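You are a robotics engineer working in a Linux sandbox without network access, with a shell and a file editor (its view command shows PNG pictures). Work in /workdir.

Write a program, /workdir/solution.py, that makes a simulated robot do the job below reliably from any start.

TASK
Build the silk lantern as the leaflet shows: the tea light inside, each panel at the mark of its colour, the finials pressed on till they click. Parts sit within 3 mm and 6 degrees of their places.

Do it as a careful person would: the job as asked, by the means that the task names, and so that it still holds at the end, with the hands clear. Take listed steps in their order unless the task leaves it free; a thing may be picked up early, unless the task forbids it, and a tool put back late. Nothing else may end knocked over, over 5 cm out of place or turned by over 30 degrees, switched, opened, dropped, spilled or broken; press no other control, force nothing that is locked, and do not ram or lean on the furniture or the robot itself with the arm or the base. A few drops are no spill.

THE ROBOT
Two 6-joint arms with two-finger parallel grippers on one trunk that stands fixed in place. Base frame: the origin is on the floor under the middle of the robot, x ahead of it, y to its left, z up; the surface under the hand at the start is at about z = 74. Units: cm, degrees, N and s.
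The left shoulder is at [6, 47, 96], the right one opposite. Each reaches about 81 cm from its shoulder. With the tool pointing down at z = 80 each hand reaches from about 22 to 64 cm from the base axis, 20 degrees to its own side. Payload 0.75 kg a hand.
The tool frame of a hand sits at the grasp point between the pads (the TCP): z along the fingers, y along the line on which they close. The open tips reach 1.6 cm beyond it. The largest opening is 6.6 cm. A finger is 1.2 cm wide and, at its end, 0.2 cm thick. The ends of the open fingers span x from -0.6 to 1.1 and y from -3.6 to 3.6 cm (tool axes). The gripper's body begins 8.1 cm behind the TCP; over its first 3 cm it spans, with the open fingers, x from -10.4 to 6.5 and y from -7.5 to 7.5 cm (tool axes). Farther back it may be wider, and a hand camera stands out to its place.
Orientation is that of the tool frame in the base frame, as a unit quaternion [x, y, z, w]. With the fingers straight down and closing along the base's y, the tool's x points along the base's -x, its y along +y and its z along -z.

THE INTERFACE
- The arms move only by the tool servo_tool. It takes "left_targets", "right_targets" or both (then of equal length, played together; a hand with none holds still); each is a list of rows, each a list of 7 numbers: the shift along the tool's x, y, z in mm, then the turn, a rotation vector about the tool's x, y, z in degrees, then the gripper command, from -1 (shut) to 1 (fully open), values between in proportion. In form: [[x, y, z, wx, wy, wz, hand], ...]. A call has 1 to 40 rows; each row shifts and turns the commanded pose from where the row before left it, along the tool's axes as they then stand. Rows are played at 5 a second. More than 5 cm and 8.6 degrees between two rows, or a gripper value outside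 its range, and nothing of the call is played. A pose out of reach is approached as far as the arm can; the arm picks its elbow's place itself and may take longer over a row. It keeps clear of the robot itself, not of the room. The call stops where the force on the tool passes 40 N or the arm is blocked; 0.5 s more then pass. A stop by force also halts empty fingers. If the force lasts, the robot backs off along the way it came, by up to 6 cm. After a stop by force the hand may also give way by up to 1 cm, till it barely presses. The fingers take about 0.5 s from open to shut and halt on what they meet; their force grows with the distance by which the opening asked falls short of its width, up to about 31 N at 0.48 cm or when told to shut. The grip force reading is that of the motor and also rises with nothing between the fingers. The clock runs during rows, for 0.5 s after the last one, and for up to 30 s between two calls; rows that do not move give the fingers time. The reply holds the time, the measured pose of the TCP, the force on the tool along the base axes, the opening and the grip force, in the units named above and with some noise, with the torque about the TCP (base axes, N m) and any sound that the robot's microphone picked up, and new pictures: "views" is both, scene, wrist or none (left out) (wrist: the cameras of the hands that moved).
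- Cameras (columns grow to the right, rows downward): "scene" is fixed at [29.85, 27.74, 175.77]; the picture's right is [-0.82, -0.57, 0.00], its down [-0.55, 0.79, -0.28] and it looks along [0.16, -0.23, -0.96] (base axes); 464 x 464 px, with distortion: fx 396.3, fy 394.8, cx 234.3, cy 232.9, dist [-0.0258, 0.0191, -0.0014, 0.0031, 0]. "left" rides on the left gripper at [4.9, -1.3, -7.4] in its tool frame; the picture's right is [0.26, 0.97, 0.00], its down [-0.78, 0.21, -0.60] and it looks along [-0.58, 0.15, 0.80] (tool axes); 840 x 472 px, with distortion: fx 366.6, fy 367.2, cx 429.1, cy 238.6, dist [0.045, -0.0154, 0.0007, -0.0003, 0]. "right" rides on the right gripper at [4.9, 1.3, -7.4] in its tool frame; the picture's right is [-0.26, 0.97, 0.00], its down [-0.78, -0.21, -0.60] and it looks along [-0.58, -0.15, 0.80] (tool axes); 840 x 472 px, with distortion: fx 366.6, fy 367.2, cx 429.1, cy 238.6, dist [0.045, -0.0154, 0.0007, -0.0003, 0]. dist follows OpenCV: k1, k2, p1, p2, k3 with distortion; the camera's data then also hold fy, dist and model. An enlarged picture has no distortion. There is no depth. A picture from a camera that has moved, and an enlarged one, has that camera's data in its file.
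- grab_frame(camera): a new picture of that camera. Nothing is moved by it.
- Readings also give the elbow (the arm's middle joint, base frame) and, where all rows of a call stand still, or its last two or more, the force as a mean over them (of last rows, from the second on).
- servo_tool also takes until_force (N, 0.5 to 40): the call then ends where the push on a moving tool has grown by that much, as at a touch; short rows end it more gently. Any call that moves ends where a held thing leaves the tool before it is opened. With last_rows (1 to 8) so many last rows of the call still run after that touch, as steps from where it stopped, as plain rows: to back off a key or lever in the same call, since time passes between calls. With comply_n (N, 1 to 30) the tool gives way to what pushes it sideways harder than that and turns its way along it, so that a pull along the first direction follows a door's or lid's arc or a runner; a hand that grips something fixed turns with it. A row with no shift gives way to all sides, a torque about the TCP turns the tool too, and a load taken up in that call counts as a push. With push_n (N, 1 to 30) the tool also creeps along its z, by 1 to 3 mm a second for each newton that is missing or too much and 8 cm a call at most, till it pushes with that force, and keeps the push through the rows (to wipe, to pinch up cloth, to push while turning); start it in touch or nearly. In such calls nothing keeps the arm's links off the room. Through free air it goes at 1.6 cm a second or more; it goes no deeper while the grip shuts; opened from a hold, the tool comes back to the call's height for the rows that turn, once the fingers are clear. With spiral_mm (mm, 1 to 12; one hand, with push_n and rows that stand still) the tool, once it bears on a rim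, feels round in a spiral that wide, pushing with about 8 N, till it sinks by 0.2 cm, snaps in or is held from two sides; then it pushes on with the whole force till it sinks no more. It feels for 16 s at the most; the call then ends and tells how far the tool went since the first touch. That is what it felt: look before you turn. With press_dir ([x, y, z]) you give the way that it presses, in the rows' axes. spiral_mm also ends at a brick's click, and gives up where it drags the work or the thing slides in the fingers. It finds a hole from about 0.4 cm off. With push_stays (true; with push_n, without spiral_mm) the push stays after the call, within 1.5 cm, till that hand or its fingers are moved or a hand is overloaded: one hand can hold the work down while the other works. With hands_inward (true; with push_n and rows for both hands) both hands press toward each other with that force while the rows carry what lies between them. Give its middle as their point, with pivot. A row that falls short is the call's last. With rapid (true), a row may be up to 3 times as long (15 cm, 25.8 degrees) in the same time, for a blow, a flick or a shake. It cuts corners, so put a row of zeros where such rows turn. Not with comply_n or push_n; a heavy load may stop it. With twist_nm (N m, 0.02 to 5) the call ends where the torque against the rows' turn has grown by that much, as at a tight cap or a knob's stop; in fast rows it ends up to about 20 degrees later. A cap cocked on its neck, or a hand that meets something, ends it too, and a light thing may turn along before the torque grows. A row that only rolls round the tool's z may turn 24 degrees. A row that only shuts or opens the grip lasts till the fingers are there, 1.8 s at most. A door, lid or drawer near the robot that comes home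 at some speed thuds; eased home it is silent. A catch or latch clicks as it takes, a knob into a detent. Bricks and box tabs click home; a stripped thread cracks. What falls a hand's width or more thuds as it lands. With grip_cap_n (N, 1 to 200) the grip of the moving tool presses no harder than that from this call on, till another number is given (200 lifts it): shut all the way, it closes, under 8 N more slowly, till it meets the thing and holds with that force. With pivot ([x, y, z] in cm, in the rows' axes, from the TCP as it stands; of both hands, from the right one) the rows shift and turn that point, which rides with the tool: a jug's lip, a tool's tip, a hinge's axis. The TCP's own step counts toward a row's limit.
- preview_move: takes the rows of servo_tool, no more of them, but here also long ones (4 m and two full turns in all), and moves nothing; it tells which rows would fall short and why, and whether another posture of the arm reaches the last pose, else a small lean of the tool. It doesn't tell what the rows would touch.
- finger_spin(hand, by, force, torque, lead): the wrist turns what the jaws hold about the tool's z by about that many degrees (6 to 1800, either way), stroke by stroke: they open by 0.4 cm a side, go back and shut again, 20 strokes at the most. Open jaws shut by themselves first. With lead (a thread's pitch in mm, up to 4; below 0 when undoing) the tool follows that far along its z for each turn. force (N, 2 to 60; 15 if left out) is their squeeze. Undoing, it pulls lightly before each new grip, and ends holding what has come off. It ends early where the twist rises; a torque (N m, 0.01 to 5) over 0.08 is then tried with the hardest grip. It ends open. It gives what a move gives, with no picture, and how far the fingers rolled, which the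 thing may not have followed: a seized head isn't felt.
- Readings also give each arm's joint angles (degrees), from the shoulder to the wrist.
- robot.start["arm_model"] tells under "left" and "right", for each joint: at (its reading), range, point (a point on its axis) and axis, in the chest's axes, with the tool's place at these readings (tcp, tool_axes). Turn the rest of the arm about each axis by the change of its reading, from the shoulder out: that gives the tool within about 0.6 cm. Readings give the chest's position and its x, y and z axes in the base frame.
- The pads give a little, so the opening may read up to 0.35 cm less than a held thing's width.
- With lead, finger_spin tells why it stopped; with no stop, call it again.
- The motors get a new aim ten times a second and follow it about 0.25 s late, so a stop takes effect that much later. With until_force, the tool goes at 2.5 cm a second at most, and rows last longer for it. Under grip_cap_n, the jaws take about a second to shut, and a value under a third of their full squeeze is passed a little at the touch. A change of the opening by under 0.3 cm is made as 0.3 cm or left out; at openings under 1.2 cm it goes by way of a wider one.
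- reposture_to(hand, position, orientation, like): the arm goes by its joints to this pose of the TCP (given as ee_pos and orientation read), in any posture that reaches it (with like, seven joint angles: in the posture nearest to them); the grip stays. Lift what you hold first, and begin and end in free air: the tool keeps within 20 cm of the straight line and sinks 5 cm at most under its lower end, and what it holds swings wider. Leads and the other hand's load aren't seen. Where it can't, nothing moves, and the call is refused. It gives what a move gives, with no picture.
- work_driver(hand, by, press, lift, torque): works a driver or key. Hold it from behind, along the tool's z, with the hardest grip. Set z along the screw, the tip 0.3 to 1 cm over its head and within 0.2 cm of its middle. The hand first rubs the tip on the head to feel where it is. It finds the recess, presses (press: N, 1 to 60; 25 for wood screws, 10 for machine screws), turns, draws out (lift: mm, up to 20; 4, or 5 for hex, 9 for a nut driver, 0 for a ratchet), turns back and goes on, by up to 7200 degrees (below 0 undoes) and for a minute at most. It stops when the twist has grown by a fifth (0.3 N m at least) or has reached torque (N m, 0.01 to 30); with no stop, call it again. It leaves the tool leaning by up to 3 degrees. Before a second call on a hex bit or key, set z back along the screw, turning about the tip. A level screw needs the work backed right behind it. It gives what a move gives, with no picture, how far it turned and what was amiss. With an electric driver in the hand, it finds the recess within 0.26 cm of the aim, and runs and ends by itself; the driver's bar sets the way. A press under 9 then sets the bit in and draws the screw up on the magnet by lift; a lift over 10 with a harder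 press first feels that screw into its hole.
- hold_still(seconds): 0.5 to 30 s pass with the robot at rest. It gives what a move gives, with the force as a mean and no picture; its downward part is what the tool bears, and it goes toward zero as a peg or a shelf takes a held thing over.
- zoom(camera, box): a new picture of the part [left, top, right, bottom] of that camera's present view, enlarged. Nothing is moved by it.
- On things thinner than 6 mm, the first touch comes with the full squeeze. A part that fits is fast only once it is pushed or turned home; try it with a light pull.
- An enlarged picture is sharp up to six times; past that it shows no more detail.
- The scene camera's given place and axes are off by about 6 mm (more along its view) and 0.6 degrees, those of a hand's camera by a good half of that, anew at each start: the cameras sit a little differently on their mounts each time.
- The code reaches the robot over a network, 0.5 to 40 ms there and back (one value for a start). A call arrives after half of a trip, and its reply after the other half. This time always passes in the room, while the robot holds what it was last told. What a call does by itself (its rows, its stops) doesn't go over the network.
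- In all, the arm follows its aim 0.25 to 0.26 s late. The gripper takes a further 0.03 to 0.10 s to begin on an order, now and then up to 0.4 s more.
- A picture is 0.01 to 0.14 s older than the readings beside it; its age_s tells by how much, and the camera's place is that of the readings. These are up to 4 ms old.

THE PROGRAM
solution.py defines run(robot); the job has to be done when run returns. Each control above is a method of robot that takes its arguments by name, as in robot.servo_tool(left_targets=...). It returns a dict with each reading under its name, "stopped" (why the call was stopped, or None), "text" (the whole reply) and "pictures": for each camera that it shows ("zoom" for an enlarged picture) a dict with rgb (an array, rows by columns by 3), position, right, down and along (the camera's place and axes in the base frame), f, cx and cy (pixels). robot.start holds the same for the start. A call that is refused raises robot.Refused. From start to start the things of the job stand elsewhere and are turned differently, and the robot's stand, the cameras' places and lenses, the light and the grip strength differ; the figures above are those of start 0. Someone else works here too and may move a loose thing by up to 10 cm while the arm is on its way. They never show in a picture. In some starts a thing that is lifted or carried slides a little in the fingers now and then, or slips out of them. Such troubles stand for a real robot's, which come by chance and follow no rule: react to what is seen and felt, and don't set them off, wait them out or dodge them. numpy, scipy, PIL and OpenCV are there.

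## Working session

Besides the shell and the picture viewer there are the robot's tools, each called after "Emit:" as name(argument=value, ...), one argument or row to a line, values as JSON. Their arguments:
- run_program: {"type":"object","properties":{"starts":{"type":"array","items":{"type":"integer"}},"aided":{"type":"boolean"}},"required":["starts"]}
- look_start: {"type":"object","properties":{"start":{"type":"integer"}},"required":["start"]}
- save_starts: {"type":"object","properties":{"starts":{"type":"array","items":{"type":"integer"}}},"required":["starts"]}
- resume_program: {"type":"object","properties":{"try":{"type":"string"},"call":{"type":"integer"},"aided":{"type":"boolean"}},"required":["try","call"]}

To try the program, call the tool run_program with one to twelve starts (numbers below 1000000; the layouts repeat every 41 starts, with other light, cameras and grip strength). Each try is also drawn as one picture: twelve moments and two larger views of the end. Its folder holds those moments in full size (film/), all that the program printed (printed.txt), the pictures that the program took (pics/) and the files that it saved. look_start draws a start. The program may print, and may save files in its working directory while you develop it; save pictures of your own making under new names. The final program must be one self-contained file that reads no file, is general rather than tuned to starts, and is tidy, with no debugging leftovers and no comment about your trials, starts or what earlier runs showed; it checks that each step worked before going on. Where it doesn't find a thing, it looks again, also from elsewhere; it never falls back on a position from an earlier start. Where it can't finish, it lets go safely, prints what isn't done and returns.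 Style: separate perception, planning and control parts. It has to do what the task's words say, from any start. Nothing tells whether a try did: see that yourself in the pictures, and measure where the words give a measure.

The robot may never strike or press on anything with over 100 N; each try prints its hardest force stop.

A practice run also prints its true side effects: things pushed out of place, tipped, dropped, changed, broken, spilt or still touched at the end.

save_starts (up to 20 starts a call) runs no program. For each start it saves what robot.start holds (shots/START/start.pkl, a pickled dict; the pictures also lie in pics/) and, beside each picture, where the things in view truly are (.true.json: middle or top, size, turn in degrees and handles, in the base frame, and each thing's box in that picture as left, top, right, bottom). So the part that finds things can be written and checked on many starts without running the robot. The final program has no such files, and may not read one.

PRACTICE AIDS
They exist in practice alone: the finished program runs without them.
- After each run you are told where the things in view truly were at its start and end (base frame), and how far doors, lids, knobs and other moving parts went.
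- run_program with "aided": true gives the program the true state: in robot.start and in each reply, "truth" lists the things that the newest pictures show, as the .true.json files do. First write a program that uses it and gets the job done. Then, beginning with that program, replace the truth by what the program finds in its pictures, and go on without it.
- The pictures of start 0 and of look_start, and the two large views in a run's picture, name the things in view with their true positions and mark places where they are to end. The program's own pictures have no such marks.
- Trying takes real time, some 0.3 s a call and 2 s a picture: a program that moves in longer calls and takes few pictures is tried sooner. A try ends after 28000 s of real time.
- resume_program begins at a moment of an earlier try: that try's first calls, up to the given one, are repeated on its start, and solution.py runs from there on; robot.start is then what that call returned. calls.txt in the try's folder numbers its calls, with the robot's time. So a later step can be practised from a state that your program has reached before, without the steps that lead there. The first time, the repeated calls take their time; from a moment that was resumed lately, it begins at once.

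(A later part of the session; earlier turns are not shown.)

```bash
cd /workdir; tail -n 14 runs/026_start5/notes.txt | cut -c1-220; echo; tail -n 12 runs/026_start2/notes.txt | cut -c1-220; echo; grep -E "SPIRAL|TEXT|RESULT|TROUBLE" runs/026_start1532/notes.txt | cut -c1-250; grep -E "SPIRAL|TEXT|RESULT|TROUBLE" runs/026_start2510/notes.txt | cut -c1-250 | head -60
```

```text
        ^^^^^^^^^^^^^^^^^^^^^^^^^^^^^^^^^^^^^^^^^^^^^^^^^^^
        orientation=Rotation.from_matrix(pose[:3, :3]).as_quat().tolist(),
        ^^^^^^^^^^^^^^^^^^^^^^^^^^^^^^^^^^^^^^^^^^^^^^^^^^^^^^^^^^^^^^^^^^
        like=kinematics.to_readings(self.command).tolist()))
        ^^^^^^^^^^^^^^^^^^^^^^^^^^^^^^^^^^^^^^^^^^^^^^^^^^^
  File "solution.py", line 2293, in call
    t=time.time(); rep=getattr(s.r,name)(**kw); rep['real']=time.time()-t; s.inside+=rep['real']; s.keep(name,kw,rep); s.npic+=len(rep.get('pictures',{}))
                       ~~~~~~~~~~~~~~~~~^^^^^^
    return self._answer()
           ~~~~~~~~~~~~^^
Refused: it found no way there; nothing moved

        ^^^^^^^^^^^^^^^^^^^^^^^^^^^^^^^^^^^^^^^^^^^^^^^^^^^^^^^^^^^^^^^^^^
        like=kinematics.to_readings(self.command).tolist()))
        ^^^^^^^^^^^^^^^^^^^^^^^^^^^^^^^^^^^^^^^^^^^^^^^^^^^
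  File "solution.py", line 2293, in call
    t=time.time(); rep=getattr(s.r,name)(**kw); rep['real']=time.time()-t; s.inside+=rep['real']; s.keep(name,kw,rep); s.npic+=len(rep.get('pictures',{}))
                       ~~~~~~~~~~~~~~~~~^^^^^^
    return self._answer()
           ~~~~~~~~~~~~^^
Refused: it found no way there; nothing moved

123 t332.1 TROUBLE the base is not where it was
173 t437.7 SPIRAL from [-1.35  1.12 -1.09] [-0.6  0.5  1.8]
174 t440.2 TEXT the left tool went since the first touch: [0.03, 0.02, -0.1] heard: snap
174 t440.2 SPIRAL to [-0.35  0.16 -9.02] [ 1.45 -0.6   6.62]
177 t442.5 SPIRAL seen [-0.13  0.15 -8.81  0.36  0.01 -0.31] base moved [ 0.03  0.15 -0.   -0.    0.    0.03] in hand [ 0.11  0.02 -0.36 -0.18  1.04  0.05]
187 t453.4 RESULT True finial [0.67 0.06] [([44.1, 3.2, 86.8], -38.0, 0)]
219 t507.1 SPIRAL from [-0.   -1.62 -1.67] [1.8 4.  4.4]
220 t525.0 TEXT the right tool went since the first touch: [0.21, -0.66, -0.13]
220 t525.0 SPIRAL to [ 1.93 -6.82 -9.69] [-1.16  2.53 10.29]
223 t527.3 SPIRAL seen [ 0.09 -0.46 -8.4  -0.81  1.3  -0.07] base moved [ 2.09 -5.84 -0.    0.    0.    0.16] in hand [ 0.28  0.02 -1.32  0.25  2.05 -0.13]
232 t537.1 TEXT heard: snap
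238 t543.8 RESULT True finial [0.3  0.21] [([34.4, 4.4, 86.8], -46.0, 0)]
269 t596.9 SPIRAL from [ 0.42  1.69 -0.55] [1.8 1.9 2.3]
270 t602.2 TEXT the right tool went since the first touch: [-0.06, -0.35, -0.71]
270 t602.2 SPIRAL to [ 0.82 -0.75 -8.07] [-0.53 -2.63  8.66]
273 t604.5 SPIRAL seen [-0.15 -0.83 -7.61 -7.02 -0.64  0.37] base moved [ 1.32 -1.38 -0.    0.    0.   -0.05] in hand [ 0.91  0.05 -1.47 -0.11  8.63  0.35]
285 t617.2 TEXT heard: snap
291 t623.5 RESULT True finial [0.44 0.12] [([42.8, -7.2, 86.8], -17.0, 0)]
352 t732.1 SPIRAL from [-2.   -0.19 -0.58] [1.  0.2 2. ]
353 t735.8 TEXT the right tool went since the first touch: [0.01, -0.04, -0.12] heard: snap
353 t735.8 SPIRAL to [ 0.01  0.22 -9.02] [ 0.06 -2.5   9.14]
356 t738.1 SPIRAL seen [-0.02  0.32 -8.96  0.93 -0.2  -0.57] base moved [ 0.13  0.2  -0.01 -0.   -0.   -0.01] in hand [-0.04 -0.06 -0.01  0.23  0.18 -0.17]
367 t751.1 RESULT True finial [0.48 0.16] [([33.0, -5.6, 86.8], 127.0, 0)]
126 t269.0 SPIRAL from [-1.62  0.95  1.25] [ 9.1 10.9  1.8]
127 t281.5 SPIRAL to [  1.22   1.96 -56.11] [2.25 2.59 2.67]
130 t283.8 SPIRAL seen [  0.36  -0.94 -61.99  -0.23  -0.96  -0.2 ] base moved [-0.27 -0.32  0.02  0.   -0.   -0.03] in hand [-2.81  0.02 -0.37 -0.04 -1.81  0.05]
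142 t298.6 RESULT False post [0.53 0.48] [([45.5, 2.9, 80.1], -20.0, 0)]
174 t346.7 SPIRAL from [-0.15 -1.5  -0.21] [ 6.5 10.7  2.2]
175 t359.2 SPIRAL to [ -0.88   1.4  -57.4 ] [2.65 5.33 2.77]
178 t361.5 SPIRAL seen [  0.48  -0.52 -62.04   0.3   -0.35  -1.61] base moved [-1.71 -1.03 -0.01  0.01  0.    0.19] in hand [ 2.03 -0.03 -1.09  0.06  1.5   0.02]
190 t376.7 RESULT False post [0.47 0.33] [([35.9, 6.2, 80.1], -19.0, 0)]
246 t443.1 SPIRAL from [1.55 1.41 0.22] [ 7.7 10.5  1.7]
247 t455.2 TEXT the right tool went since the first touch: [-0.21, -0.15, -5.74]
247 t455.2 SPIRAL to [  2.22   0.22 -58.27] [2.03 2.16 4.77]
250 t457.5 SPIRAL seen [ -0.41  -0.09 -60.19   0.38   0.22  -0.06] base moved [-0.07 -0.58 -0.    0.    0.   -0.07] in hand [-1.85  1.33 -1.66 -1.01 -1.62  0.09]
263 t473.0 RESULT False post [0.54 0.64] [([42.0, -6.7, 80.1], -109.0, 0)]
289 t523.1 SPIRAL from [-1.25  0.26  0.18] [1.1 3.7 2.6]
290 t535.6 SPIRAL to [ -0.4    0.04 -78.14] [1.27 2.58 2.76]
293 t537.9 SPIRAL seen [ -0.35  -1.05 -81.91  -0.71  -0.02  -0.38] base moved [-0.58 -0.6  -0.01  0.    0.    0.06] in hand [-0.42  1.33  0.97 -0.82 -0.01 -0.46]
303 t550.5 RESULT False post [0.42 0.34] [([32.6, -3.4, 80.1], -109.0, 0)]
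403 t692.6 RESULT False yellow panel [5.94 1.3 ] []
466 t786.7 RESULT False yellow panel [6.09 1.73] []
512 t864.8 RESULT False yellow panel [5.89 1.69] []
566 t952.1 RESULT False yellow panel [5.44 1.64] []
626 t1045.0 RESULT False yellow panel [5.29 1.68] []
704 t1153.4 RESULT False yellow panel [5.91 1.74] []
771 t1251.5 RESULT False yellow panel [5.42 1.25] []
841 t1351.7 RESULT False yellow panel [6.24 1.61] []
906 t1450.7 RESULT False yellow panel [5.27 1.28] []
979 t1552.7 RESULT False yellow panel [5.37 1.51] []
1068 t1672.3 RESULT False yellow panel [4.97 1.52] []
1127 t1763.4 RESULT False yellow panel [5.15 1.48] []
1188 t1857.6 RESULT False yellow panel [5.16 1.51] []
1247 t1950.1 RESULT False yellow panel [5.99 1.64] []
1336 t2071.1 RESULT False yellow panel [2.05 1.9 ] []
1403 t2160.4 RESULT False red panel [2.64 1.02] []
1499 t2277.4 RESULT False black panel [1.6  0.72] []
1553 t2361.8 RESULT False blue panel [0.98 1.31] []
1625 t2500.1 RESULT False red panel [3.62 1.1 ] []
1686 t2597.5 RESULT False red panel [3.51 1.02] []
1749 t2694.4 RESULT False red panel [1.48 1.14] []
1804 t2786.9 RESULT False yellow panel [2.63 1.17] []
1918 t2937.2 RESULT False blue panel [5.65 1.08] []
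1997 t3053.1 RESULT False blue panel [4.38 0.94] []
2168 t3254.2 RESULT False blue panel [3.68 1.45] []
2224 t3349.2 RESULT False blue panel [3.37 1.4 ] []
2314 t3476.1 RESULT False blue panel [4.09 1.35] []
2419 t3615.0 RESULT False blue panel [4.37 1.29] []
2506 t3742.5 RESULT False blue panel [4.79 1.86] []
2557 t3831.6 RESULT False blue panel [2.71 0.98] []
2653 t3986.8 RESULT False red panel [1.86 1.25] []
2846 t4232.2 RESULT False blue panel [4.85 1.31] []
2913 t4341.6 RESULT False blue panel [3.72 1.36] []
3017 t4485.4 RESULT False blue panel [4.55 1.3 ] []
3075 t4578.6 RESULT False blue panel [4.04 1.39] []
3281 t4825.6 RESULT False blue panel [4.55 1.74] []
3351 t4928.9 RESULT False blue panel [4.25 1.45] []
3537 t5163.2 RESULT False blue panel [4.26 1.27] []
3613 t5278.8 RESULT False blue panel [3.32 1.42] []
3678 t5395.9 RESULT False blue panel [1.9  0.82] []
3778 t5566.0 RESULT False red panel [1.9  1.53] []
3847 t5699.3 RESULT False red panel [3.52 1.08] []
3895 t5784.8 RESULT False red panel [3.23 1.09] []
```

```bash
cd /workdir && awk '$1>=380 && $1<=470' runs/026_start2510/notes.txt | grep -v -E " home | reach |CHECKPOINT" | cut -c1-170 | head -120
```

```text
387 t672.0 thread [-0.9 -0.1 -0.2 -0.  -0.2 -0.1] [ 0.8 -0.8  2.8] 1.9
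388 t672.9 thread [-0.5 -0.8 -1.4 -0.1 -0.3 -0.1] [ 1.2 -0.8  2.7] 1.9
389 t673.8 thread [-0.5 -1.  -3.6 -0.1 -0.3 -0.1] [ 1.9 -0.2  2. ] 1.9
392 t676.5   fit base m 0.78 seen 1961 like 0.78 sur 1 [-0.1  0.1  0.2  0.   0.   0. ]
392 t676.5   fit post m 0.87 seen 810 like 0.76 sur 2 [-0.2  0.1 -0.4 -0.1 -0.7 -0.2]
392 t676.5   fit post m 0.89 seen 643 like 0.41 sur 1 [-0.3 -0.1 -0.2 -0.3  0.   0.6]
392 t676.5   fit yellow panel m 0.81 seen 724 like 0.62 sur 1 [-0.9  0.9 -0.8 -0.   0.2  0. ]
392 t676.5   fit base m 0.87 seen 1088 like 0.94 sur 3 [-0.3  0.6 -0.  -0.   0.   0.1]
392 t676.5   fit post m 0.82 seen 264 like 0.83 sur 1 [ 0.1 -0.1 -0.6  0.1  0.1 -0.2]
392 t676.5   fit yellow panel m 0.67 seen 416 like 0.68 sur 3 [ 0.2 -0.6  0.2 -0.5  0.1  0.1]
392 t676.5 entered [ -0.7   0.1 -10.   -0.1  -0.2  -0.4] [ 1.08 -0.47  2.22]
393 t679.7 down [ 0.8 -0.2  1.3 -0.4 -0.2 -0.1] [ 0.2 -0.8  2.8]
394 t681.2 down [ 0.  -0.5  0.4 -0.1  0.  -0. ] [0.3 0.2 3.6]
395 t682.8 down [-0.5 -0.9  0.7 -0.1 -0.   0.1] [ 0.8 -0.1  2.3]
396 t684.3 down [-0.3 -0.1  0.8  0.4  0.1 -0.4] [ 1.  -1.4  2.8]
399 t687.0   fit base m 0.77 seen 1499 like 0.77 sur 0 [ 0.1  0.  -0.   0.   0.  -0. ]
399 t687.0   fit post m 0.86 seen 551 like 0.58 sur 3 [-0.4 -0.2 -0.1 -0.3  0.4 -0.4]
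399 t687.0   fit post m 0.90 seen 597 like 0.44 sur 0 [ 0.2  0.   0.1 -0.1  0.1 -0.3]
399 t687.0   fit yellow panel m 0.72 seen 377 like 0.46 sur 2 [ 0.8  1.6 -0.1  0.5 -0.8 -0.3]
399 t687.0   fit base m 0.86 seen 1189 like 0.68 sur 2 [-0.6  0.3  0.1 -0.   0.1  0.1]
399 t687.0   fit post m 0.79 seen 920 like 0.47 sur 6 [-0.1 -0.2 -0.3  0.   0.3  0.6]
399 t687.0   fit yellow panel m 0.52 seen 95 like 0.50 sur 5 [-0.2  0.8  0.1  0.5  0.1  0.1]
399 t687.0 lowered [-0.3  2.4  0.6  1.1 -0.6 -0.2] [ 0.65 -2.27  9.07]
403 t692.6   fit base m 0.77 seen 1503 like 0.79 sur 0 [-0.1  0.   0.   0.   0.   0. ]
403 t692.6   fit post m 0.88 seen 577 like 0.57 sur 0 [-0.   0.1  0.  -0.1 -0.2 -0.2]
403 t692.6   fit post m 0.89 seen 592 like 0.40 sur 0 [-0.1  0.  -0.4 -0.2 -0.1  0.5]
403 t692.6   fit yellow panel m 0.79 seen 533 like 0.48 sur 21 [-1.5  3.1 -1.8 -0.2 -0.2 -0.3]
403 t692.6   fit base m 0.83 seen 1158 like 0.74 sur 1 [ 0.2 -0.   0.3 -0.  -0.  -0. ]
403 t692.6   fit post m 0.74 seen 486 like 0.54 sur 9 [ 0.  -0.  -0.8  0.1  0.1  1. ]
403 t692.6   fit post m 0.86 seen 382 like 0.49 sur 3 [ 0.2 -0.5  0.5  0.1  0.2 -0.4]
403 t692.6   fit yellow panel m 0.71 seen 423 like 0.95 sur 30 [ 0.2  0.3 -5.5  1.   1.2  0.7]
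403 t692.6 RESULT False yellow panel [5.94 1.3 ] []
403 t692.6 PLAN yellow panel [36.63 13.42 79.81] left tilt -0.0 [-1.7   0.    9.15] 0 0.01
407 t705.0   fit yellow panel m 0.77 seen 541 like 0.90 sur 1 [ 0.7  0.3 -3.  -0.2  0.2 -0.2]
407 t705.0 drift [ 0.07  0.04 -0.18] [-0.2  0.3 -0.1]
409 t707.5   fit yellow panel m 0.76 seen 607 like 0.90 sur 7 [ 0.1 -0.1  1.1 -0.3  0.3 -0.4]
409 t707.5 drift [ 0.07  0.03 -0.01] [-0.3  0.5 -0.2]
414 t712.9 gap 0.2
414 t712.9 held [ 0.1  0.3 -0.2 -0.5 -0.   0.1]
415 t717.6 watch [41.56  4.87 90.41] [-0.42  0.83 -0.38]
421 t736.9   fit base m 0.80 seen 1993 like 0.75 sur 2 [-0.1  0.9  0.3  0.1 -0.  -0.3]
421 t736.9   fit post m 0.89 seen 914 like 0.78 sur 4 [ 0.   0.1 -0.4 -0.1 -0.1  0.9]
421 t736.9   fit post m 0.84 seen 839 like 0.56 sur 8 [-0.  -0.1 -0.4 -0.2  0.  -1.3]
421 t736.9   fit yellow panel m 0.90 seen 589 like 0.50 sur 12 [-0.7  0.3  4.7  0.6 -0.8 -0. ]
421 t736.9   fit base m 0.85 seen 1164 like 0.94 sur 8 [-0.7  0.4  1.8 -0.   0.   0.1]
421 t736.9   fit post m 0.79 seen 245 like 0.76 sur 3 [-0.   0.  -0.4  0.1  0.2  0.7]
421 t736.9   fit post m 0.68 seen 111 like 0.52 sur 2 [-0.1  0.4 -0.  -0.   0.   0. ]
421 t736.9   fit yellow panel m 0.51 seen 428 like 0.68 sur 19 [ 0.8  0.2  0.4 -0.5 -0.7  1. ]
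424 t741.6   fit base m 0.79 seen 2080 like 0.75 sur 1 [-0.1  0.1 -0.1  0.   0.  -0. ]
424 t741.6   fit post m 0.87 seen 919 like 0.79 sur 2 [-0.   0.1 -0.5 -0.2 -0.2  0.5]
424 t741.6   fit post m 0.84 seen 844 like 0.55 sur 4 [-0.1 -0.  -0.3 -0.1  0.  -0.9]
424 t741.6   fit yellow panel m 0.85 seen 629 like 0.57 sur 14 [-0.8 -0.1 -2.1 -0.1  1.  -0.8]
424 t741.6   fit base m 0.86 seen 1252 like 0.94 sur 7 [-0.8 -0.1  0.3 -0.   0.1 -0. ]
424 t741.6   fit post m 0.83 seen 258 like 0.79 sur 4 [-0.   0.1 -0.6  0.2  0.1  0.5]
424 t741.6   fit post m 0.83 seen 72 like 0.37 sur 0 [ 0.  -0.1  0.   0.1  0.   0.1]
424 t741.6   fit yellow panel m 0.52 seen 429 like 0.68 sur 6 [ 0.4  0.4  0.3  0.  -0.4  0.6]
427 t745.4   fit base m 0.79 seen 2092 like 0.75 sur 7 [ 0.4 -0.2  0.1  0.  -0.   0. ]
427 t745.4   fit post m 0.89 seen 929 like 0.80 sur 2 [ 0.   0.1 -0.3 -0.2 -0.2  0.4]
427 t745.4   fit post m 0.85 seen 844 like 0.60 sur 2 [ 0.1 -0.  -0.2 -0.1  0.  -0.6]
427 t745.4   fit yellow panel m 0.83 seen 695 like 0.62 sur 4 [-0.3  0.1 -0.1 -0.   0.4 -0.4]
427 t745.4   fit base m 0.84 seen 1249 like 0.94 sur 6 [-0.5  0.4 -0.1  0.   0.1 -0. ]
427 t745.4   fit post m 0.80 seen 248 like 0.62 sur 3 [ 0.1 -0.  -0.7  0.1  0.   0.5]
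427 t745.4   fit post m 0.89 seen 69 like 0.35 sur 1 [-0.1  0.2 -0.   0.   0.   0.2]
427 t745.4   fit yellow panel m 0.52 seen 429 like 0.68 sur 8 [ 0.5  0.4  0.4  0.1 -0.5  0.5]
448 t764.3 thread [ 0.3 -0.5 -1.   0.1  0.   0. ] [-0.5 -0.4  2.8] 2.2
449 t765.2 thread [ 0.  -0.1 -3.5  0.1  0.   0.2] [ 0.6 -1.2  2.8] 2.2
452 t767.9   fit base m 0.79 seen 2114 like 0.76 sur 1 [-0.1  0.   0.2  0.   0.   0. ]
452 t767.9   fit post m 0.87 seen 811 like 0.75 sur 0 [-0.1  0.1 -0.5 -0.2 -0.2  0.2]
452 t767.9   fit post m 0.79 seen 759 like 0.57 sur 1 [ 0.1 -0.  -0.5  0.1 -0.1  0.4]
452 t767.9   fit yellow panel m 0.82 seen 737 like 0.57 sur 2 [-0.6  0.5 -0.1 -0.   0.2 -0.6]
452 t767.9   fit base m 0.87 seen 1143 like 0.93 sur 1 [-0.4  0.3  0.1 -0.1  0.1 -0. ]
452 t767.9   fit post m 0.80 seen 261 like 0.63 sur 3 [ 0.2 -0.1 -0.4  0.2  0.1 -0.3]
452 t767.9   fit yellow panel m 0.58 seen 404 like 0.68 sur 5 [ 0.4 -0.6 -0.1 -0.4 -0.2  0.2]
452 t767.9 entered [-0.3 -0.3 -9.4  0.   0.3 -0.1] [ 0.4  -0.09  2.78]
453 t770.8 down [-0.4 -0.4  0.3 -0.   0.2 -0. ] [1.4 0.  2.3]
454 t772.4 down [ 0.1  0.2  0.3 -0.1 -0.1  0.1] [ 0.3 -0.4  2.7]
455 t773.9 down [-0.7  0.4 -0.6  0.1 -0.1 -0. ] [ 0.5 -1.5  3.1]
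456 t775.5 down [ 0.4  0.1  0.8 -0.1 -0.  -0.1] [-0.2 -0.7  3.3]
462 t780.9   fit base m 0.77 seen 1656 like 0.74 sur 0 [ 0.3 -0.1 -0.1  0.   0.  -0. ]
462 t780.9   fit post m 0.91 seen 529 like 0.50 sur 0 [-0.   0.1 -0.5 -0.1 -0.2 -0.4]
462 t780.9   fit post m 0.83 seen 535 like 0.34 sur 2 [ 0.3 -0.1  0.1  0.   0.1  0.7]
462 t780.9   fit yellow panel m 0.76 seen 380 like 0.50 sur 9 [-0.6  2.6 -1.1  1.   0.2 -0.6]
462 t780.9   fit base m 0.86 seen 1231 like 0.69 sur 8 [-1.2  0.9  0.   0.1  0.2 -0. ]
462 t780.9   fit post m 0.69 seen 688 like 0.67 sur 8 [ 0.1 -0.2 -0.2  0.2  0.3  0.1]
462 t780.9   fit yellow panel m 0.57 seen 110 like 0.64 sur 7 [ 0.4  0.8 -0.3  0.4  0.   0.7]
462 t780.9 lowered [ 0.7  1.7 -0.6  1.1  0.   0.1] [-0.13 -0.15 17.44]
466 t786.7   fit base m 0.77 seen 1669 like 0.77 sur 0 [-0.2 -0.1  0.1 -0.   0.   0.1]
466 t786.7   fit post m 0.89 seen 560 like 0.50 sur 1 [ 0.   0.1  0.2 -0.3 -0.2 -0.4]
466 t786.7   fit post m 0.82 seen 668 like 0.34 sur 2 [ 0.1 -0.2  0.8 -0.1 -0.1  1. ]
466 t786.7   fit yellow panel m 0.75 seen 501 like 0.47 sur 5 [ 0.1  1.4 -0.6 -0.1  0.1 -1.4]
466 t786.7   fit base m 0.83 seen 1290 like 0.77 sur 2 [ 0.5  0.4  0.2  0.  -0.1 -0.1]
466 t786.7   fit post m 0.76 seen 384 like 0.79 sur 4 [ 0.3 -0.2 -0.9 -0.1 -0.   0.1]
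466 t786.7   fit post m 0.73 seen 544 like 0.55 sur 5 [ 0.  -0.9  0.3 -0.3 -0.1  0.4]
466 t786.7   fit yellow panel m 0.81 seen 586 like 0.91 sur 47 [ 0.   1.1 -7.1  0.9  1.5  1.1]
466 t786.7 RESULT False yellow panel [6.09 1.73] []
466 t786.7 PLAN yellow panel [36.81 13.35 79.74] left tilt -0.0 [-1.7   0.    9.15] 0 0.01
470 t798.7   fit yellow panel m 0.74 seen 458 like 0.90 sur 1 [ 0.4  0.2 -2.3 -0.1 -0.1 -0.1]
470 t798.7 drift [ 0.01  0.02 -0.12] [-0.  -0.  -0.1]
```

```bash
cd /workdir && cat dev/sh.py; python dev/sh.py 026_start2510 2 1 396-403
```

```text
import sys,glob,cv2,numpy as np
# sh.py run cols scale n1 n2 ... : contact sheet of fit pictures
run,cols,scale=sys.argv[1],int(sys.argv[2]),float(sys.argv[3]);fs=sorted(glob.glob(f'/workdir/runs/{run}/fit_*.jpg'))
if len(sys.argv)>4:
    want=[]
    for a in sys.argv[4:]:
        lo,_,hi=a.partition('-');want+=[f for f in fs if int(lo)<=int(f[-8:-4])<=int(hi or lo)]
    fs=want
ims=[]
for f in fs:
    im=cv2.imread(f);cv2.putText(im,f[-8:-4],(4,460),0,.8,(255,255,0),2);ims.append(im)
ims+=[ims[0]*0]*(-len(ims)%cols);im=np.vstack([np.hstack(ims[i:i+cols]) for i in range(0,len(ims),cols)])
cv2.imwrite('/workdir/tmp/a.png',cv2.resize(im,None,fx=scale,fy=scale,interpolation=cv2.INTER_AREA if scale<1 else cv2.INTER_CUBIC))
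```

View /workdir/tmp/a.png

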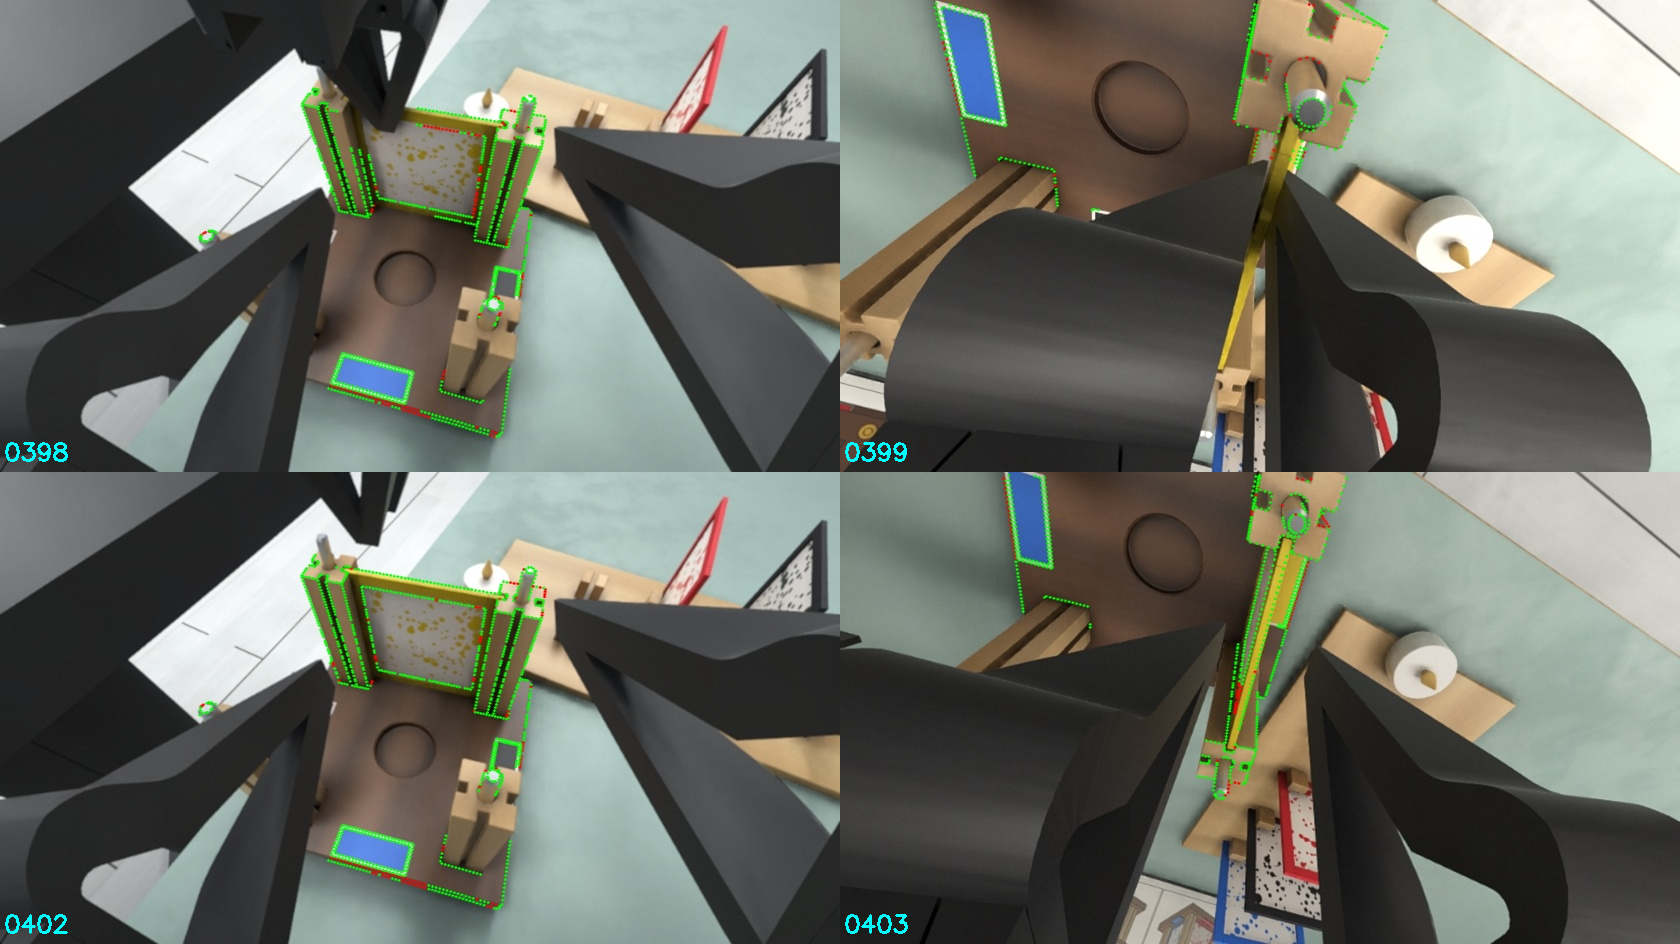

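```bash
cd /workdir && grep -n -E "TROUBLE" runs/026_start2510/notes.txt; grep -E "RESULT|TROUBLE|PLAN|entered|lowered" runs/026_start2510/notes.txt | tail -n 22 | cut -c1-150; for s in 0 6; do echo; echo == $s; grep -E "RESULT|TROUBLE|PLAN|entered|lowered|slid|STOP|TEXT|search" runs/026_start$s/notes.txt | cut -c1-170; done
```

```text
6577:5046 t7511.1 TROUBLE the hand does not settle
8078:6188 t9183.6 TROUBLE the yellow panel does not go in
5535 t8297.0 lowered [0.8 1.9 1.5 0.7 1.7 1.2] [ 0.4  -0.75 10.86]
5539 t8303.0 RESULT False yellow panel [5.18 1.58] []
5539 t8303.0 PLAN yellow panel [39.6 14.2 79.7] left tilt -0.0 [-1.7   0.    9.15] 0 0.01
5597 t8394.7 entered [-0.9 -0.3 -8.3  0.3  0.4  0. ] [ 1.13 -0.22  2.74]
5605 t8406.1 lowered [-0.1  1.4  0.4  1.  -0.3  0.8] [ 0.9  -1.87 11.93]
5609 t8411.6 RESULT False yellow panel [5.43 2.2 ] []
5609 t8411.6 PLAN yellow panel [39.66 14.16 79.67] left tilt -0.0 [-1.7   0.    9.15] 0 0.02
5654 t8491.6 entered [ 0.1  0.2 -8.5  0.1 -0.1  0. ] [ 0.57 -0.64  2.69]
5662 t8503.4 lowered [ 0.9  1.   0.7  0.4 -0.7 -0.3] [ 1.24 -0.83  9.97]
5666 t8509.1 RESULT False yellow panel [4.88 1.26] []
5666 t8509.1 PLAN yellow panel [39.61 14.19 79.74] left tilt -0.0 [-1.7   0.    9.15] 0 0.01
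5714 t8589.9 entered [ -1.1   0.1 -11.9   0.5   0.6   0.1] [ 1.51 -0.03  2.76]
5724 t8603.6 lowered [-0.1  1.7  0.3  1.7 -0.2  0.6] [-1.48  0.84 14.12]
5728 t8609.5 RESULT False yellow panel [5.26 1.26] []
5728 t8609.5 PLAN yellow panel [39.57 14.15 79.69] left tilt -0.0 [-1.7   0.    9.15] 0 0.01
5789 t8702.0 entered [-0.7  0.  -7.9  0.2 -0.1  0.3] [ 0.7  -0.4   2.66]
5798 t8714.8 lowered [ 0.1  2.1  0.1  1.4 -0.2  0.9] [ 0.21 -0.23 14.32]
5802 t8720.9 RESULT False yellow panel [4.78 1.5 ] []
5802 t8720.9 PLAN yellow panel [39.72 14.13 79.75] left tilt -0.0 [-1.7   0.    9.15] 0 0.01
6088 t9064.0 entered [ 1.4 -1.1 -3.9  0.  -4.4 -0.3] [-3.15 -0.08  9.73]
6161 t9155.5 entered [-2.2 -0.4 -4.8 -0.4 -0.5  0.8] [ 3.56 -2.98  9.13]
6188 t9183.6 TROUBLE the yellow panel does not go in

== 0
27 t51.4 search 0 ['blue panel', 'tea light'] [[57. 25. 79.] [57. 19. 79.] [31. 17. 75.] [31. 17. 76.]]
40 t111.0 search 1 [] []
40 t111.0 slide right [34.72 -1.62] 162.24 7.77
55 t146.2 slid [-0.05  0.27  0.01  0.    0.    0.04]
65 t173.5 PLAN tea light [31.2  17.28 75.43] left tilt -0.0 [0.3 0.  2.5] 0 0.71
92 t219.5 entered [-0.6  1.4 -6.1  0.6  0.3 -0.2] [-2.18  3.38  2.37]
96 t223.6 lowered [ 0.3  0.2 -0.5  0.7  0.2 -0.2] [-2.75  3.49 10.65]
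99 t227.5 RESULT False tea light [0.7  0.09] [([34.6, -1.3, 77.1], -99.0, 0)]
99 t227.5 PLAN post [ 50.39 -24.36  79.22] right tilt 15.0 [0.48 0.   8.85] 0 1.28
128 t273.1 entered [ 0.3 -0.4 -8.5  0.1  0.  -0.2] [ 7.44 10.75  1.06]
139 t290.2 lowered [-0.4 -0.5 -0.6 -0.4  0.4  0.1] [ 2.31  3.28 11.34]
143 t295.3 RESULT False post [0.64 0.21] [([40.7, 2.3, 80.1], -105.0, 0)]
143 t295.3 PLAN post [ 50.65 -18.26  79.26] right tilt -15.0 [0.1 0.  9. ] 0 1.07
181 t352.2 entered [ 0.1 -0.1 -6.4  0.8 -0.9  0.1] [3.59 8.41 1.07]
194 t369.9 lowered [-0.   0.1 -0.7 -0.7  0.6  0.4] [-2.46 -1.62 11.64]
198 t375.4 RESULT False post [0.26 0.65] [([31.2, 4.9, 80.1], -15.0, 0)]
198 t375.4 PLAN post [ 56.9  -24.6   79.22] right tilt -0.0 [0.3  0.   8.95] 0 0.15
236 t438.1 entered [ 0.3 -0.3 -6.2  0.2 -0.2 -0.3] [5.11 6.46 0.99]
247 t452.9 lowered [ 0.1  0.2 -0.9 -0.2 -0.5  0.1] [ 2.01  2.46 14.02]
251 t458.1 RESULT False post [0.48 0.34] [([38.1, -7.3, 80.1], 164.0, 0)]
251 t458.1 PLAN post [ 57.16 -18.56  79.32] right tilt 8.0 [0.4 0.  8.9] 0 0.31
335 t551.8 entered [ 0.5 -0.4 -8.2  1.  -0.4 -0.5] [2.29 4.67 1.07]
345 t565.2 lowered [ 0.3  0.2 -0.6 -0.2  0.1 -0.4] [-0.53  2.39 13.16]
349 t570.6 RESULT False post [0.8  0.49] [([28.5, -4.7, 80.1], -105.0, 0)]
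349 t570.6 slide left [31.99  3.18] -177.74 5.15
366 t617.6 slid [ 1.13 -0.64 -0.    0.    0.    0.17]
366 t617.6 PLAN yellow panel [40.32 25.1  79.32] left tilt -0.0 [-1.7   0.    9.15] 0 0.05
411 t682.7 entered [-0.4  0.7 -7.4 -1.   0.   0.3] [ 5.95 -8.14  1.15]
419 t694.6 lowered [-0.9 -0.8  1.4 -0.7  0.8  0. ] [ 1.49 -2.91 10.36]
423 t700.3 RESULT False yellow panel [2.06 1.13] []
423 t700.3 PLAN red panel [45.87 25.19 79.25] left tilt -0.0 [-1.7   0.    9.15] 0 0.01
464 t763.0 entered [ 0.9  0.1 -8.9 -0.5 -0.5 -0.9] [-0.12 -1.08  2.39]
472 t774.4 lowered [ 2.3  1.9  0.6  0.7 -0.5 -0. ] [ 3.12 -5.3  12.32]
476 t780.2 RESULT False red panel [2.91 1.25] []
476 t780.2 PLAN black panel [51.42 25.28 79.3 ] left tilt 20.0 [-1.43  0.    9.  ] 0 1.5
540 t869.8 entered [-0.9  0.  -9.3 -0.3  0.2  0.6] [  5.49 -12.52   1.01]
549 t882.6 lowered [-1.5 -0.4  0.9  0.4  0.4 -0.4] [ 2.44 -7.77 12.02]
553 t889.5 RESULT False black panel [3.12 1.27] []
553 t889.5 PLAN black panel [33.99 -2.41 80.04] right tilt -0.0 [-1.7   0.    9.15] 0 0.05
645 t1021.3 entered [ 1.2 -0.8 -8.3  0.2 -0.6 -0.3] [4.56 8.25 0.38]
654 t1035.2 lowered [ 1.7 -1.9 -0.4 -0.9 -0.  -0.4] [ 0.15  0.63 11.34]
658 t1041.2 RESULT False black panel [2.09 1.14] []
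658 t1041.2 PLAN blue panel [56.92 25.38 79.28] left tilt -0.0 [-1.7   0.    9.15] 0 0.07
700 t1113.3 entered [ 0.8 -0.2 -9.2  0.1  0.2  0.6] [ 0.78 -1.74  2.69]
708 t1124.9 lowered [ 0.2 -0.7  1.  -0.2  0.3 -0.1] [ 0.46 -1.13 14.18]
712 t1130.8 RESULT False blue panel [1.97 1.3 ] []
712 t1130.8 PLAN top frame [ 38.97 -25.3   76.36] right tilt -0.0 [0.3 5.1 1.8] 0 0.03
767 t1214.6 entered [ 0.2 -0.7 -8.3  1.2 -1.5  0.1] [4.95 8.02 0.36]
774 t1223.0 lowered [ 0.7  0.5  0.8  0.2 -0.6  0. ] [ 0.34  1.91 10.99]
778 t1229.0 RESULT False top frame [0.62 0.1 ] [([33.1, 2.7, 85.3], -169.0, 0)]
815 t1327.8 PLAN finial [ 52.38 -36.08  75.72] right tilt -20.0 [-0.08  0.    2.  ] 0 1.33
849 t1385.7 entered [-0.  -0.5 -7.7 -0.3  0.3 -0. ] [4.42 9.54 0.55]
857 t1393.6 lowered [-0.3 -0.3  1.  -0.3  0.6  0.2] [2.77 5.84 6.11]
861 t1398.5 TEXT heard: snap
867 t1404.4 RESULT True finial [0.47 0.31] [([37.3, 8.9, 86.8], 169.0, 0)]
867 t1404.4 PLAN finial [ 51.79 -28.66  75.72] right tilt -20.0 [-0.08  0.    2.  ] 0 0.93
952 t1505.4 entered [-0.6 -0.2 -7.7  0.2 -0.3 -0.7] [0.19 0.46 6.3 ]
953 t1507.6 TEXT heard: snap
957 t1511.1 lowered [ 0.3  0.3  0.5 -0.2  0.4 -0.7] [-0.17  1.09 13.05]
963 t1518.0 RESULT True finial [0.37 0.2 ] [([39.2, -0.9, 86.8], 25.0, 0)]
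963 t1518.0 PLAN finial [ 56.32 -30.24  75.74] right tilt -20.0 [-0.08  0.    2.  ] 0 0.94
994 t1567.5 entered [ 0.  -0.3 -7.7 -0.7  0.1  0.2] [-1.01 -1.9   5.72]
998 t1572.0 lowered [-0.5  0.4  1.3 -0.5 -0.1  0.3] [-0.83 -0.23 12.51]
999 t1574.3 TEXT heard: snap
1005 t1580.1 RESULT True finial [0.43 0.42] [([27.5, 7.1, 86.8], 164.0, 0)]
1005 t1580.1 PLAN finial [ 60.48 -36.15  74.58] right tilt -90.0 [-1.15  0.    1.2 ] None 9.01
1033 t1637.5 PLAN finial [ 48.69 -53.83  74.72] right tilt -45.0 [-0.6   0.    1.93] 0 4.59
1122 t1754.2 entered [-3.4 -2.2 -7.4  0.4 -0.2  0.5] [-2.34 -4.01  6.82]
1170 t1806.2 entered [-1.8 -1.6 -7.2  0.2 -0.1  0.2] [-1.47 -0.05  5.56]
1174 t1810.2 lowered [-2.2 -2.1  2.2  0.3 -0.6  0.3] [-5.05 -8.11 13.56]
1177 t1813.6 TEXT heard: snap
1182 t1818.5 RESULT True finial [1.32 0.29] [([29.3, -2.7, 86.8], -113.0, 0)]

== 6
28 t57.3 search 0 [] []
28 t57.3 slide left [32.41  1.53] -79.51 5.9
43 t119.7 slid [ 0.82  1.39  0.    0.   -0.    0.24]
52 t145.6 PLAN tea light [30.14 23.08 75.55] left tilt -0.0 [0.3 0.  2.5] 0 1.05
55 t156.0 TROUBLE the arm met something on its way
55 t156.0 PLAN tea light [30.14 23.08 75.55] left tilt -0.0 [0.3 0.  2.5] 0 1.05
100 t213.4 entered [-0.5  0.5 -5.4  0.8  0.1  0.1] [ 1.22 -1.13  2.55]
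102 t215.7 lowered [-0.5  0.1  0.1  0.7  0.3  0.2] [ 2.73 -1.94 10.48]
105 t219.6 RESULT False tea light [0.39 0.17] [([33.9, 2.8, 77.1], 119.0, 0)]
105 t219.6 PLAN post [ 49.07 -17.9   79.57] right tilt 30.0 [0.63 0.   8.7 ] 0 3.7
144 t283.9 entered [-0.   0.4 -6.5  0.1 -0.2  0.4] [ 4.66 12.06  0.64]
155 t298.7 lowered [-0.   0.5 -0.4 -0.   0.1 -0.1] [-0.19  1.06  7.56]
159 t303.8 RESULT False post [0.46 0.16] [([36.4, 9.4, 80.1], -156.0, 0)]
159 t303.8 PLAN post [ 48.91 -11.57  79.38] right tilt 15.0 [0.48 0.   8.85] 0 0.8
202 t354.5 entered [ -0.2  -1.2 -10.8   0.    0.2   0.7] [ 6.65 10.6   0.6 ]
211 t367.8 lowered [ 0.3 -0.  -0.2 -0.4 -0.1 -0.7] [ 3.04  3.1  10.01]
215 t373.7 RESULT False post [0.45 0.81] [([40.6, 0.3, 80.1], -66.0, 0)]
215 t373.7 PLAN post [ 55.44 -17.54  79.34] right tilt 15.0 [0.48 0.   8.85] 0 0.6
264 t435.6 entered [-0.2 -0.9 -9.3 -0.8  0.8  0.5] [0.19 0.85 1.89]
275 t450.8 lowered [-0.3 -0.5 -0.2 -0.4  0.4 -0. ] [-1.74  0.22 12.29]
279 t456.4 RESULT False post [0.32 0.11] [([27.3, 5.3, 80.1], -66.0, 0)]
279 t456.4 PLAN post [ 55.37 -11.45  79.47] right tilt 15.0 [0.48 0.   8.85] 0 0.69
314 t508.3 entered [ -0.3  -0.1 -11.1   0.2  -0.4   0.6] [0.84 0.72 2.07]
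324 t521.7 lowered [-0.3 -0.3 -0.4 -0.3 -0.  -0. ] [ 0.12 -3.24 10.86]
328 t526.9 RESULT False post [0.36 0.17] [([31.3, -3.7, 80.1], 24.0, 0)]
328 t526.9 slide left [34.49  6.72] -77.37 3.87
345 t567.0 slid [-0.63 -0.58  0.01 -0.   -0.   -0.1 ]
345 t567.0 PLAN yellow panel [39.28 27.15 79.26] left tilt -0.0 [-1.7   0.    9.15] 0 0.02
388 t629.7 entered [ 0.3  0.5 -9.2 -0.   0.3  0. ] [-0.11 -0.65  2.46]
395 t640.5 lowered [ 1.   2.6 -0.1  0.8 -0.2  0.4] [ 1.49 -1.39 10.33]
399 t646.5 RESULT False yellow panel [3.97 1.19] []
399 t646.5 PLAN yellow panel [33.32 11.32 80.03] left tilt -0.0 [-1.7   0.    9.15] 0 0.01
526 t814.7 entered [-0.6  0.3 -7.8 -0.2 -0.   0.3] [ 0.18 -0.89  2.94]
534 t825.9 lowered [-0.4  1.4  0.3  1.  -0.3 -0.5] [-1.32  2.37  9.38]
538 t831.4 RESULT False yellow panel [6.52 1.49] []
538 t831.4 PLAN yellow panel [33.29 11.26 79.68] left tilt -0.0 [-1.7   0.    9.15] 0 0.01
668 t1002.5 entered [-0.4  0.3 -8.2  0.1  0.2  0. ] [-0.07 -0.02  3.04]
676 t1014.4 lowered [-1.3  1.7  0.1  1.2  0.4 -0. ] [ 2.59 -2.94 14.3 ]
680 t1020.7 RESULT False yellow panel [2.16 1.26] []
680 t1020.7 PLAN red panel [44.74 27.22 79.25] left tilt -0.0 [-1.7   0.    9.15] 0 0.01
753 t1116.6 entered [ 0.4 -0.4 -9.6 -0.  -0.1 -0.4] [ 0.17 -0.97  2.61]
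762 t1129.0 lowered [ 0.6  0.9  0.4  0.1 -0.5  0.4] [-0.82  1.01 11.71]
766 t1135.9 RESULT False red panel [2.76 1.25] []
766 t1135.9 PLAN black panel [50.32 27.33 79.24] left tilt -0.0 [-1.7   0.    9.15] 0 0.03
806 t1193.8 entered [ 0.7 -0.6 -8.9 -0.2  0.1 -0.5] [ 0.1  -0.8   2.48]
814 t1205.6 lowered [ 1.6 -1.6  0.3 -0.6 -0.4  0.2] [ 1.72 -3.16 11.53]
818 t1211.9 RESULT False black panel [2.23 1.16] []
818 t1211.9 PLAN blue panel [55.73 27.33 79.33] left tilt -0.0 [-1.7   0.    9.15] 0 0.12
865 t1295.0 entered [ 0.5  0.7 -8.3  0.4 -0.1  0.2] [ 1.32 -2.48  2.22]
873 t1307.4 lowered [-0.3  2.2 -0.5  1.1 -0.1  0. ] [ 1.29 -0.8   9.32]
877 t1313.7 RESULT False blue panel [2.6 1.1] []
877 t1313.7 PLAN top frame [ 37.57 -19.14  76.33] right tilt -0.0 [0.3 5.1 1.8] 0 0.31
914 t1381.1 entered [ 0.4 -0.6 -6.3 -0.2  0.6  0.1] [0.43 2.81 2.  ]
921 t1388.9 lowered [ 0.6 -0.   0.1  0.1  0.1  0.2] [-0.32  1.77 12.2 ]
925 t1394.3 RESULT False top frame [0.42 0.28] [([34.2, 6.0, 85.3], 96.0, 0)]
961 t1495.7 PLAN finial [ 46.83 -22.86  75.88] right tilt -32.0 [-0.33  0.    2.  ] 0 2.51
1052 t1625.0 entered [-0.6 -0.2 -7.7 -1.3  0.7  0.4] [0.71 0.31 5.82]
1057 t1630.5 lowered [-0.7  0.6  1.2 -0.8  0.5  0.7] [ 2.61  2.97 11.58]
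1068 t1642.2 TEXT heard: snap
1074 t1648.0 RESULT True finial [0.83 0.13] [([38.7, 11.6, 86.8], 16.0, 0)]
1074 t1648.0 PLAN finial [ 53.2  -22.37  75.86] right tilt -10.0 [0.12 0.   1.97] 0 0.9
1110 t1702.3 entered [ 0.5 -0.  -7.8  0.1  0.4  0.2] [-0.06  0.83  7.15]
1114 t1707.3 lowered [ 0.3  0.4  1.6 -0.5  1.3  0. ] [ 2.6   4.39 12.88]
1147 t1739.7 RESULT False finial [1.67 0.05] [([40.0, 1.7, 86.9], -72.0, 0)]
1147 t1739.7 PLAN finial [ 60.56 -29.17  75.04] right tilt -20.0 [-0.08  0.    2.  ] 0 1.08
1451 t2091.0 TROUBLE the finial does not go in
1451 t2091.0 PLAN finial [28.39 11.21 90.23] right tilt -28.31 [-0.27 -0.03  1.77] 0 0.91
1571 t2232.7 entered [-0.2  0.  -7.8  0.6 -0.2  0.8] [1.43 1.54 8.5 ]
1579 t2241.2 lowered [ 1.4 -1.5  1.5  2.1 -1.   0.8] [ 0.83  0.75 14.68]
1618 t2280.4 RESULT False finial [3.07 0.15] [([28.8, 11.6, 86.9], 13.0, 0)]
1618 t2280.4 PLAN finial [ 47.82 -32.68  74.83] right tilt -70.0 [-1.18  0.    0.79] None 9.5
1649 t2344.4 PLAN finial [ 51.52 -36.05  74.79] right tilt -90.0 [-1.15  0.    1.2 ] None 8.61
1680 t2414.1 PLAN finial [ 52.99 -50.02  74.75] right tilt 90.0 [1.15 0.   0.6 ] None 8.61
1711 t2484.5 PLAN finial [ 46.22 -51.81  74.68] right tilt -45.0 [-0.6   0.    1.93] 0 4.63
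1764 t2575.5 entered [-0.2 -0.5 -7.9  1.4 -0.6  0.4] [1.84 0.91 3.38]
1770 t2582.2 lowered [ 0.5  0.3  1.3  1.5 -1.1  0.4] [ 0.12 -4.74 11.02]
1800 t2611.6 RESULT False finial [0.64 0.05] [([29.1, 2.0, 86.9], 84.0, 0)]
```

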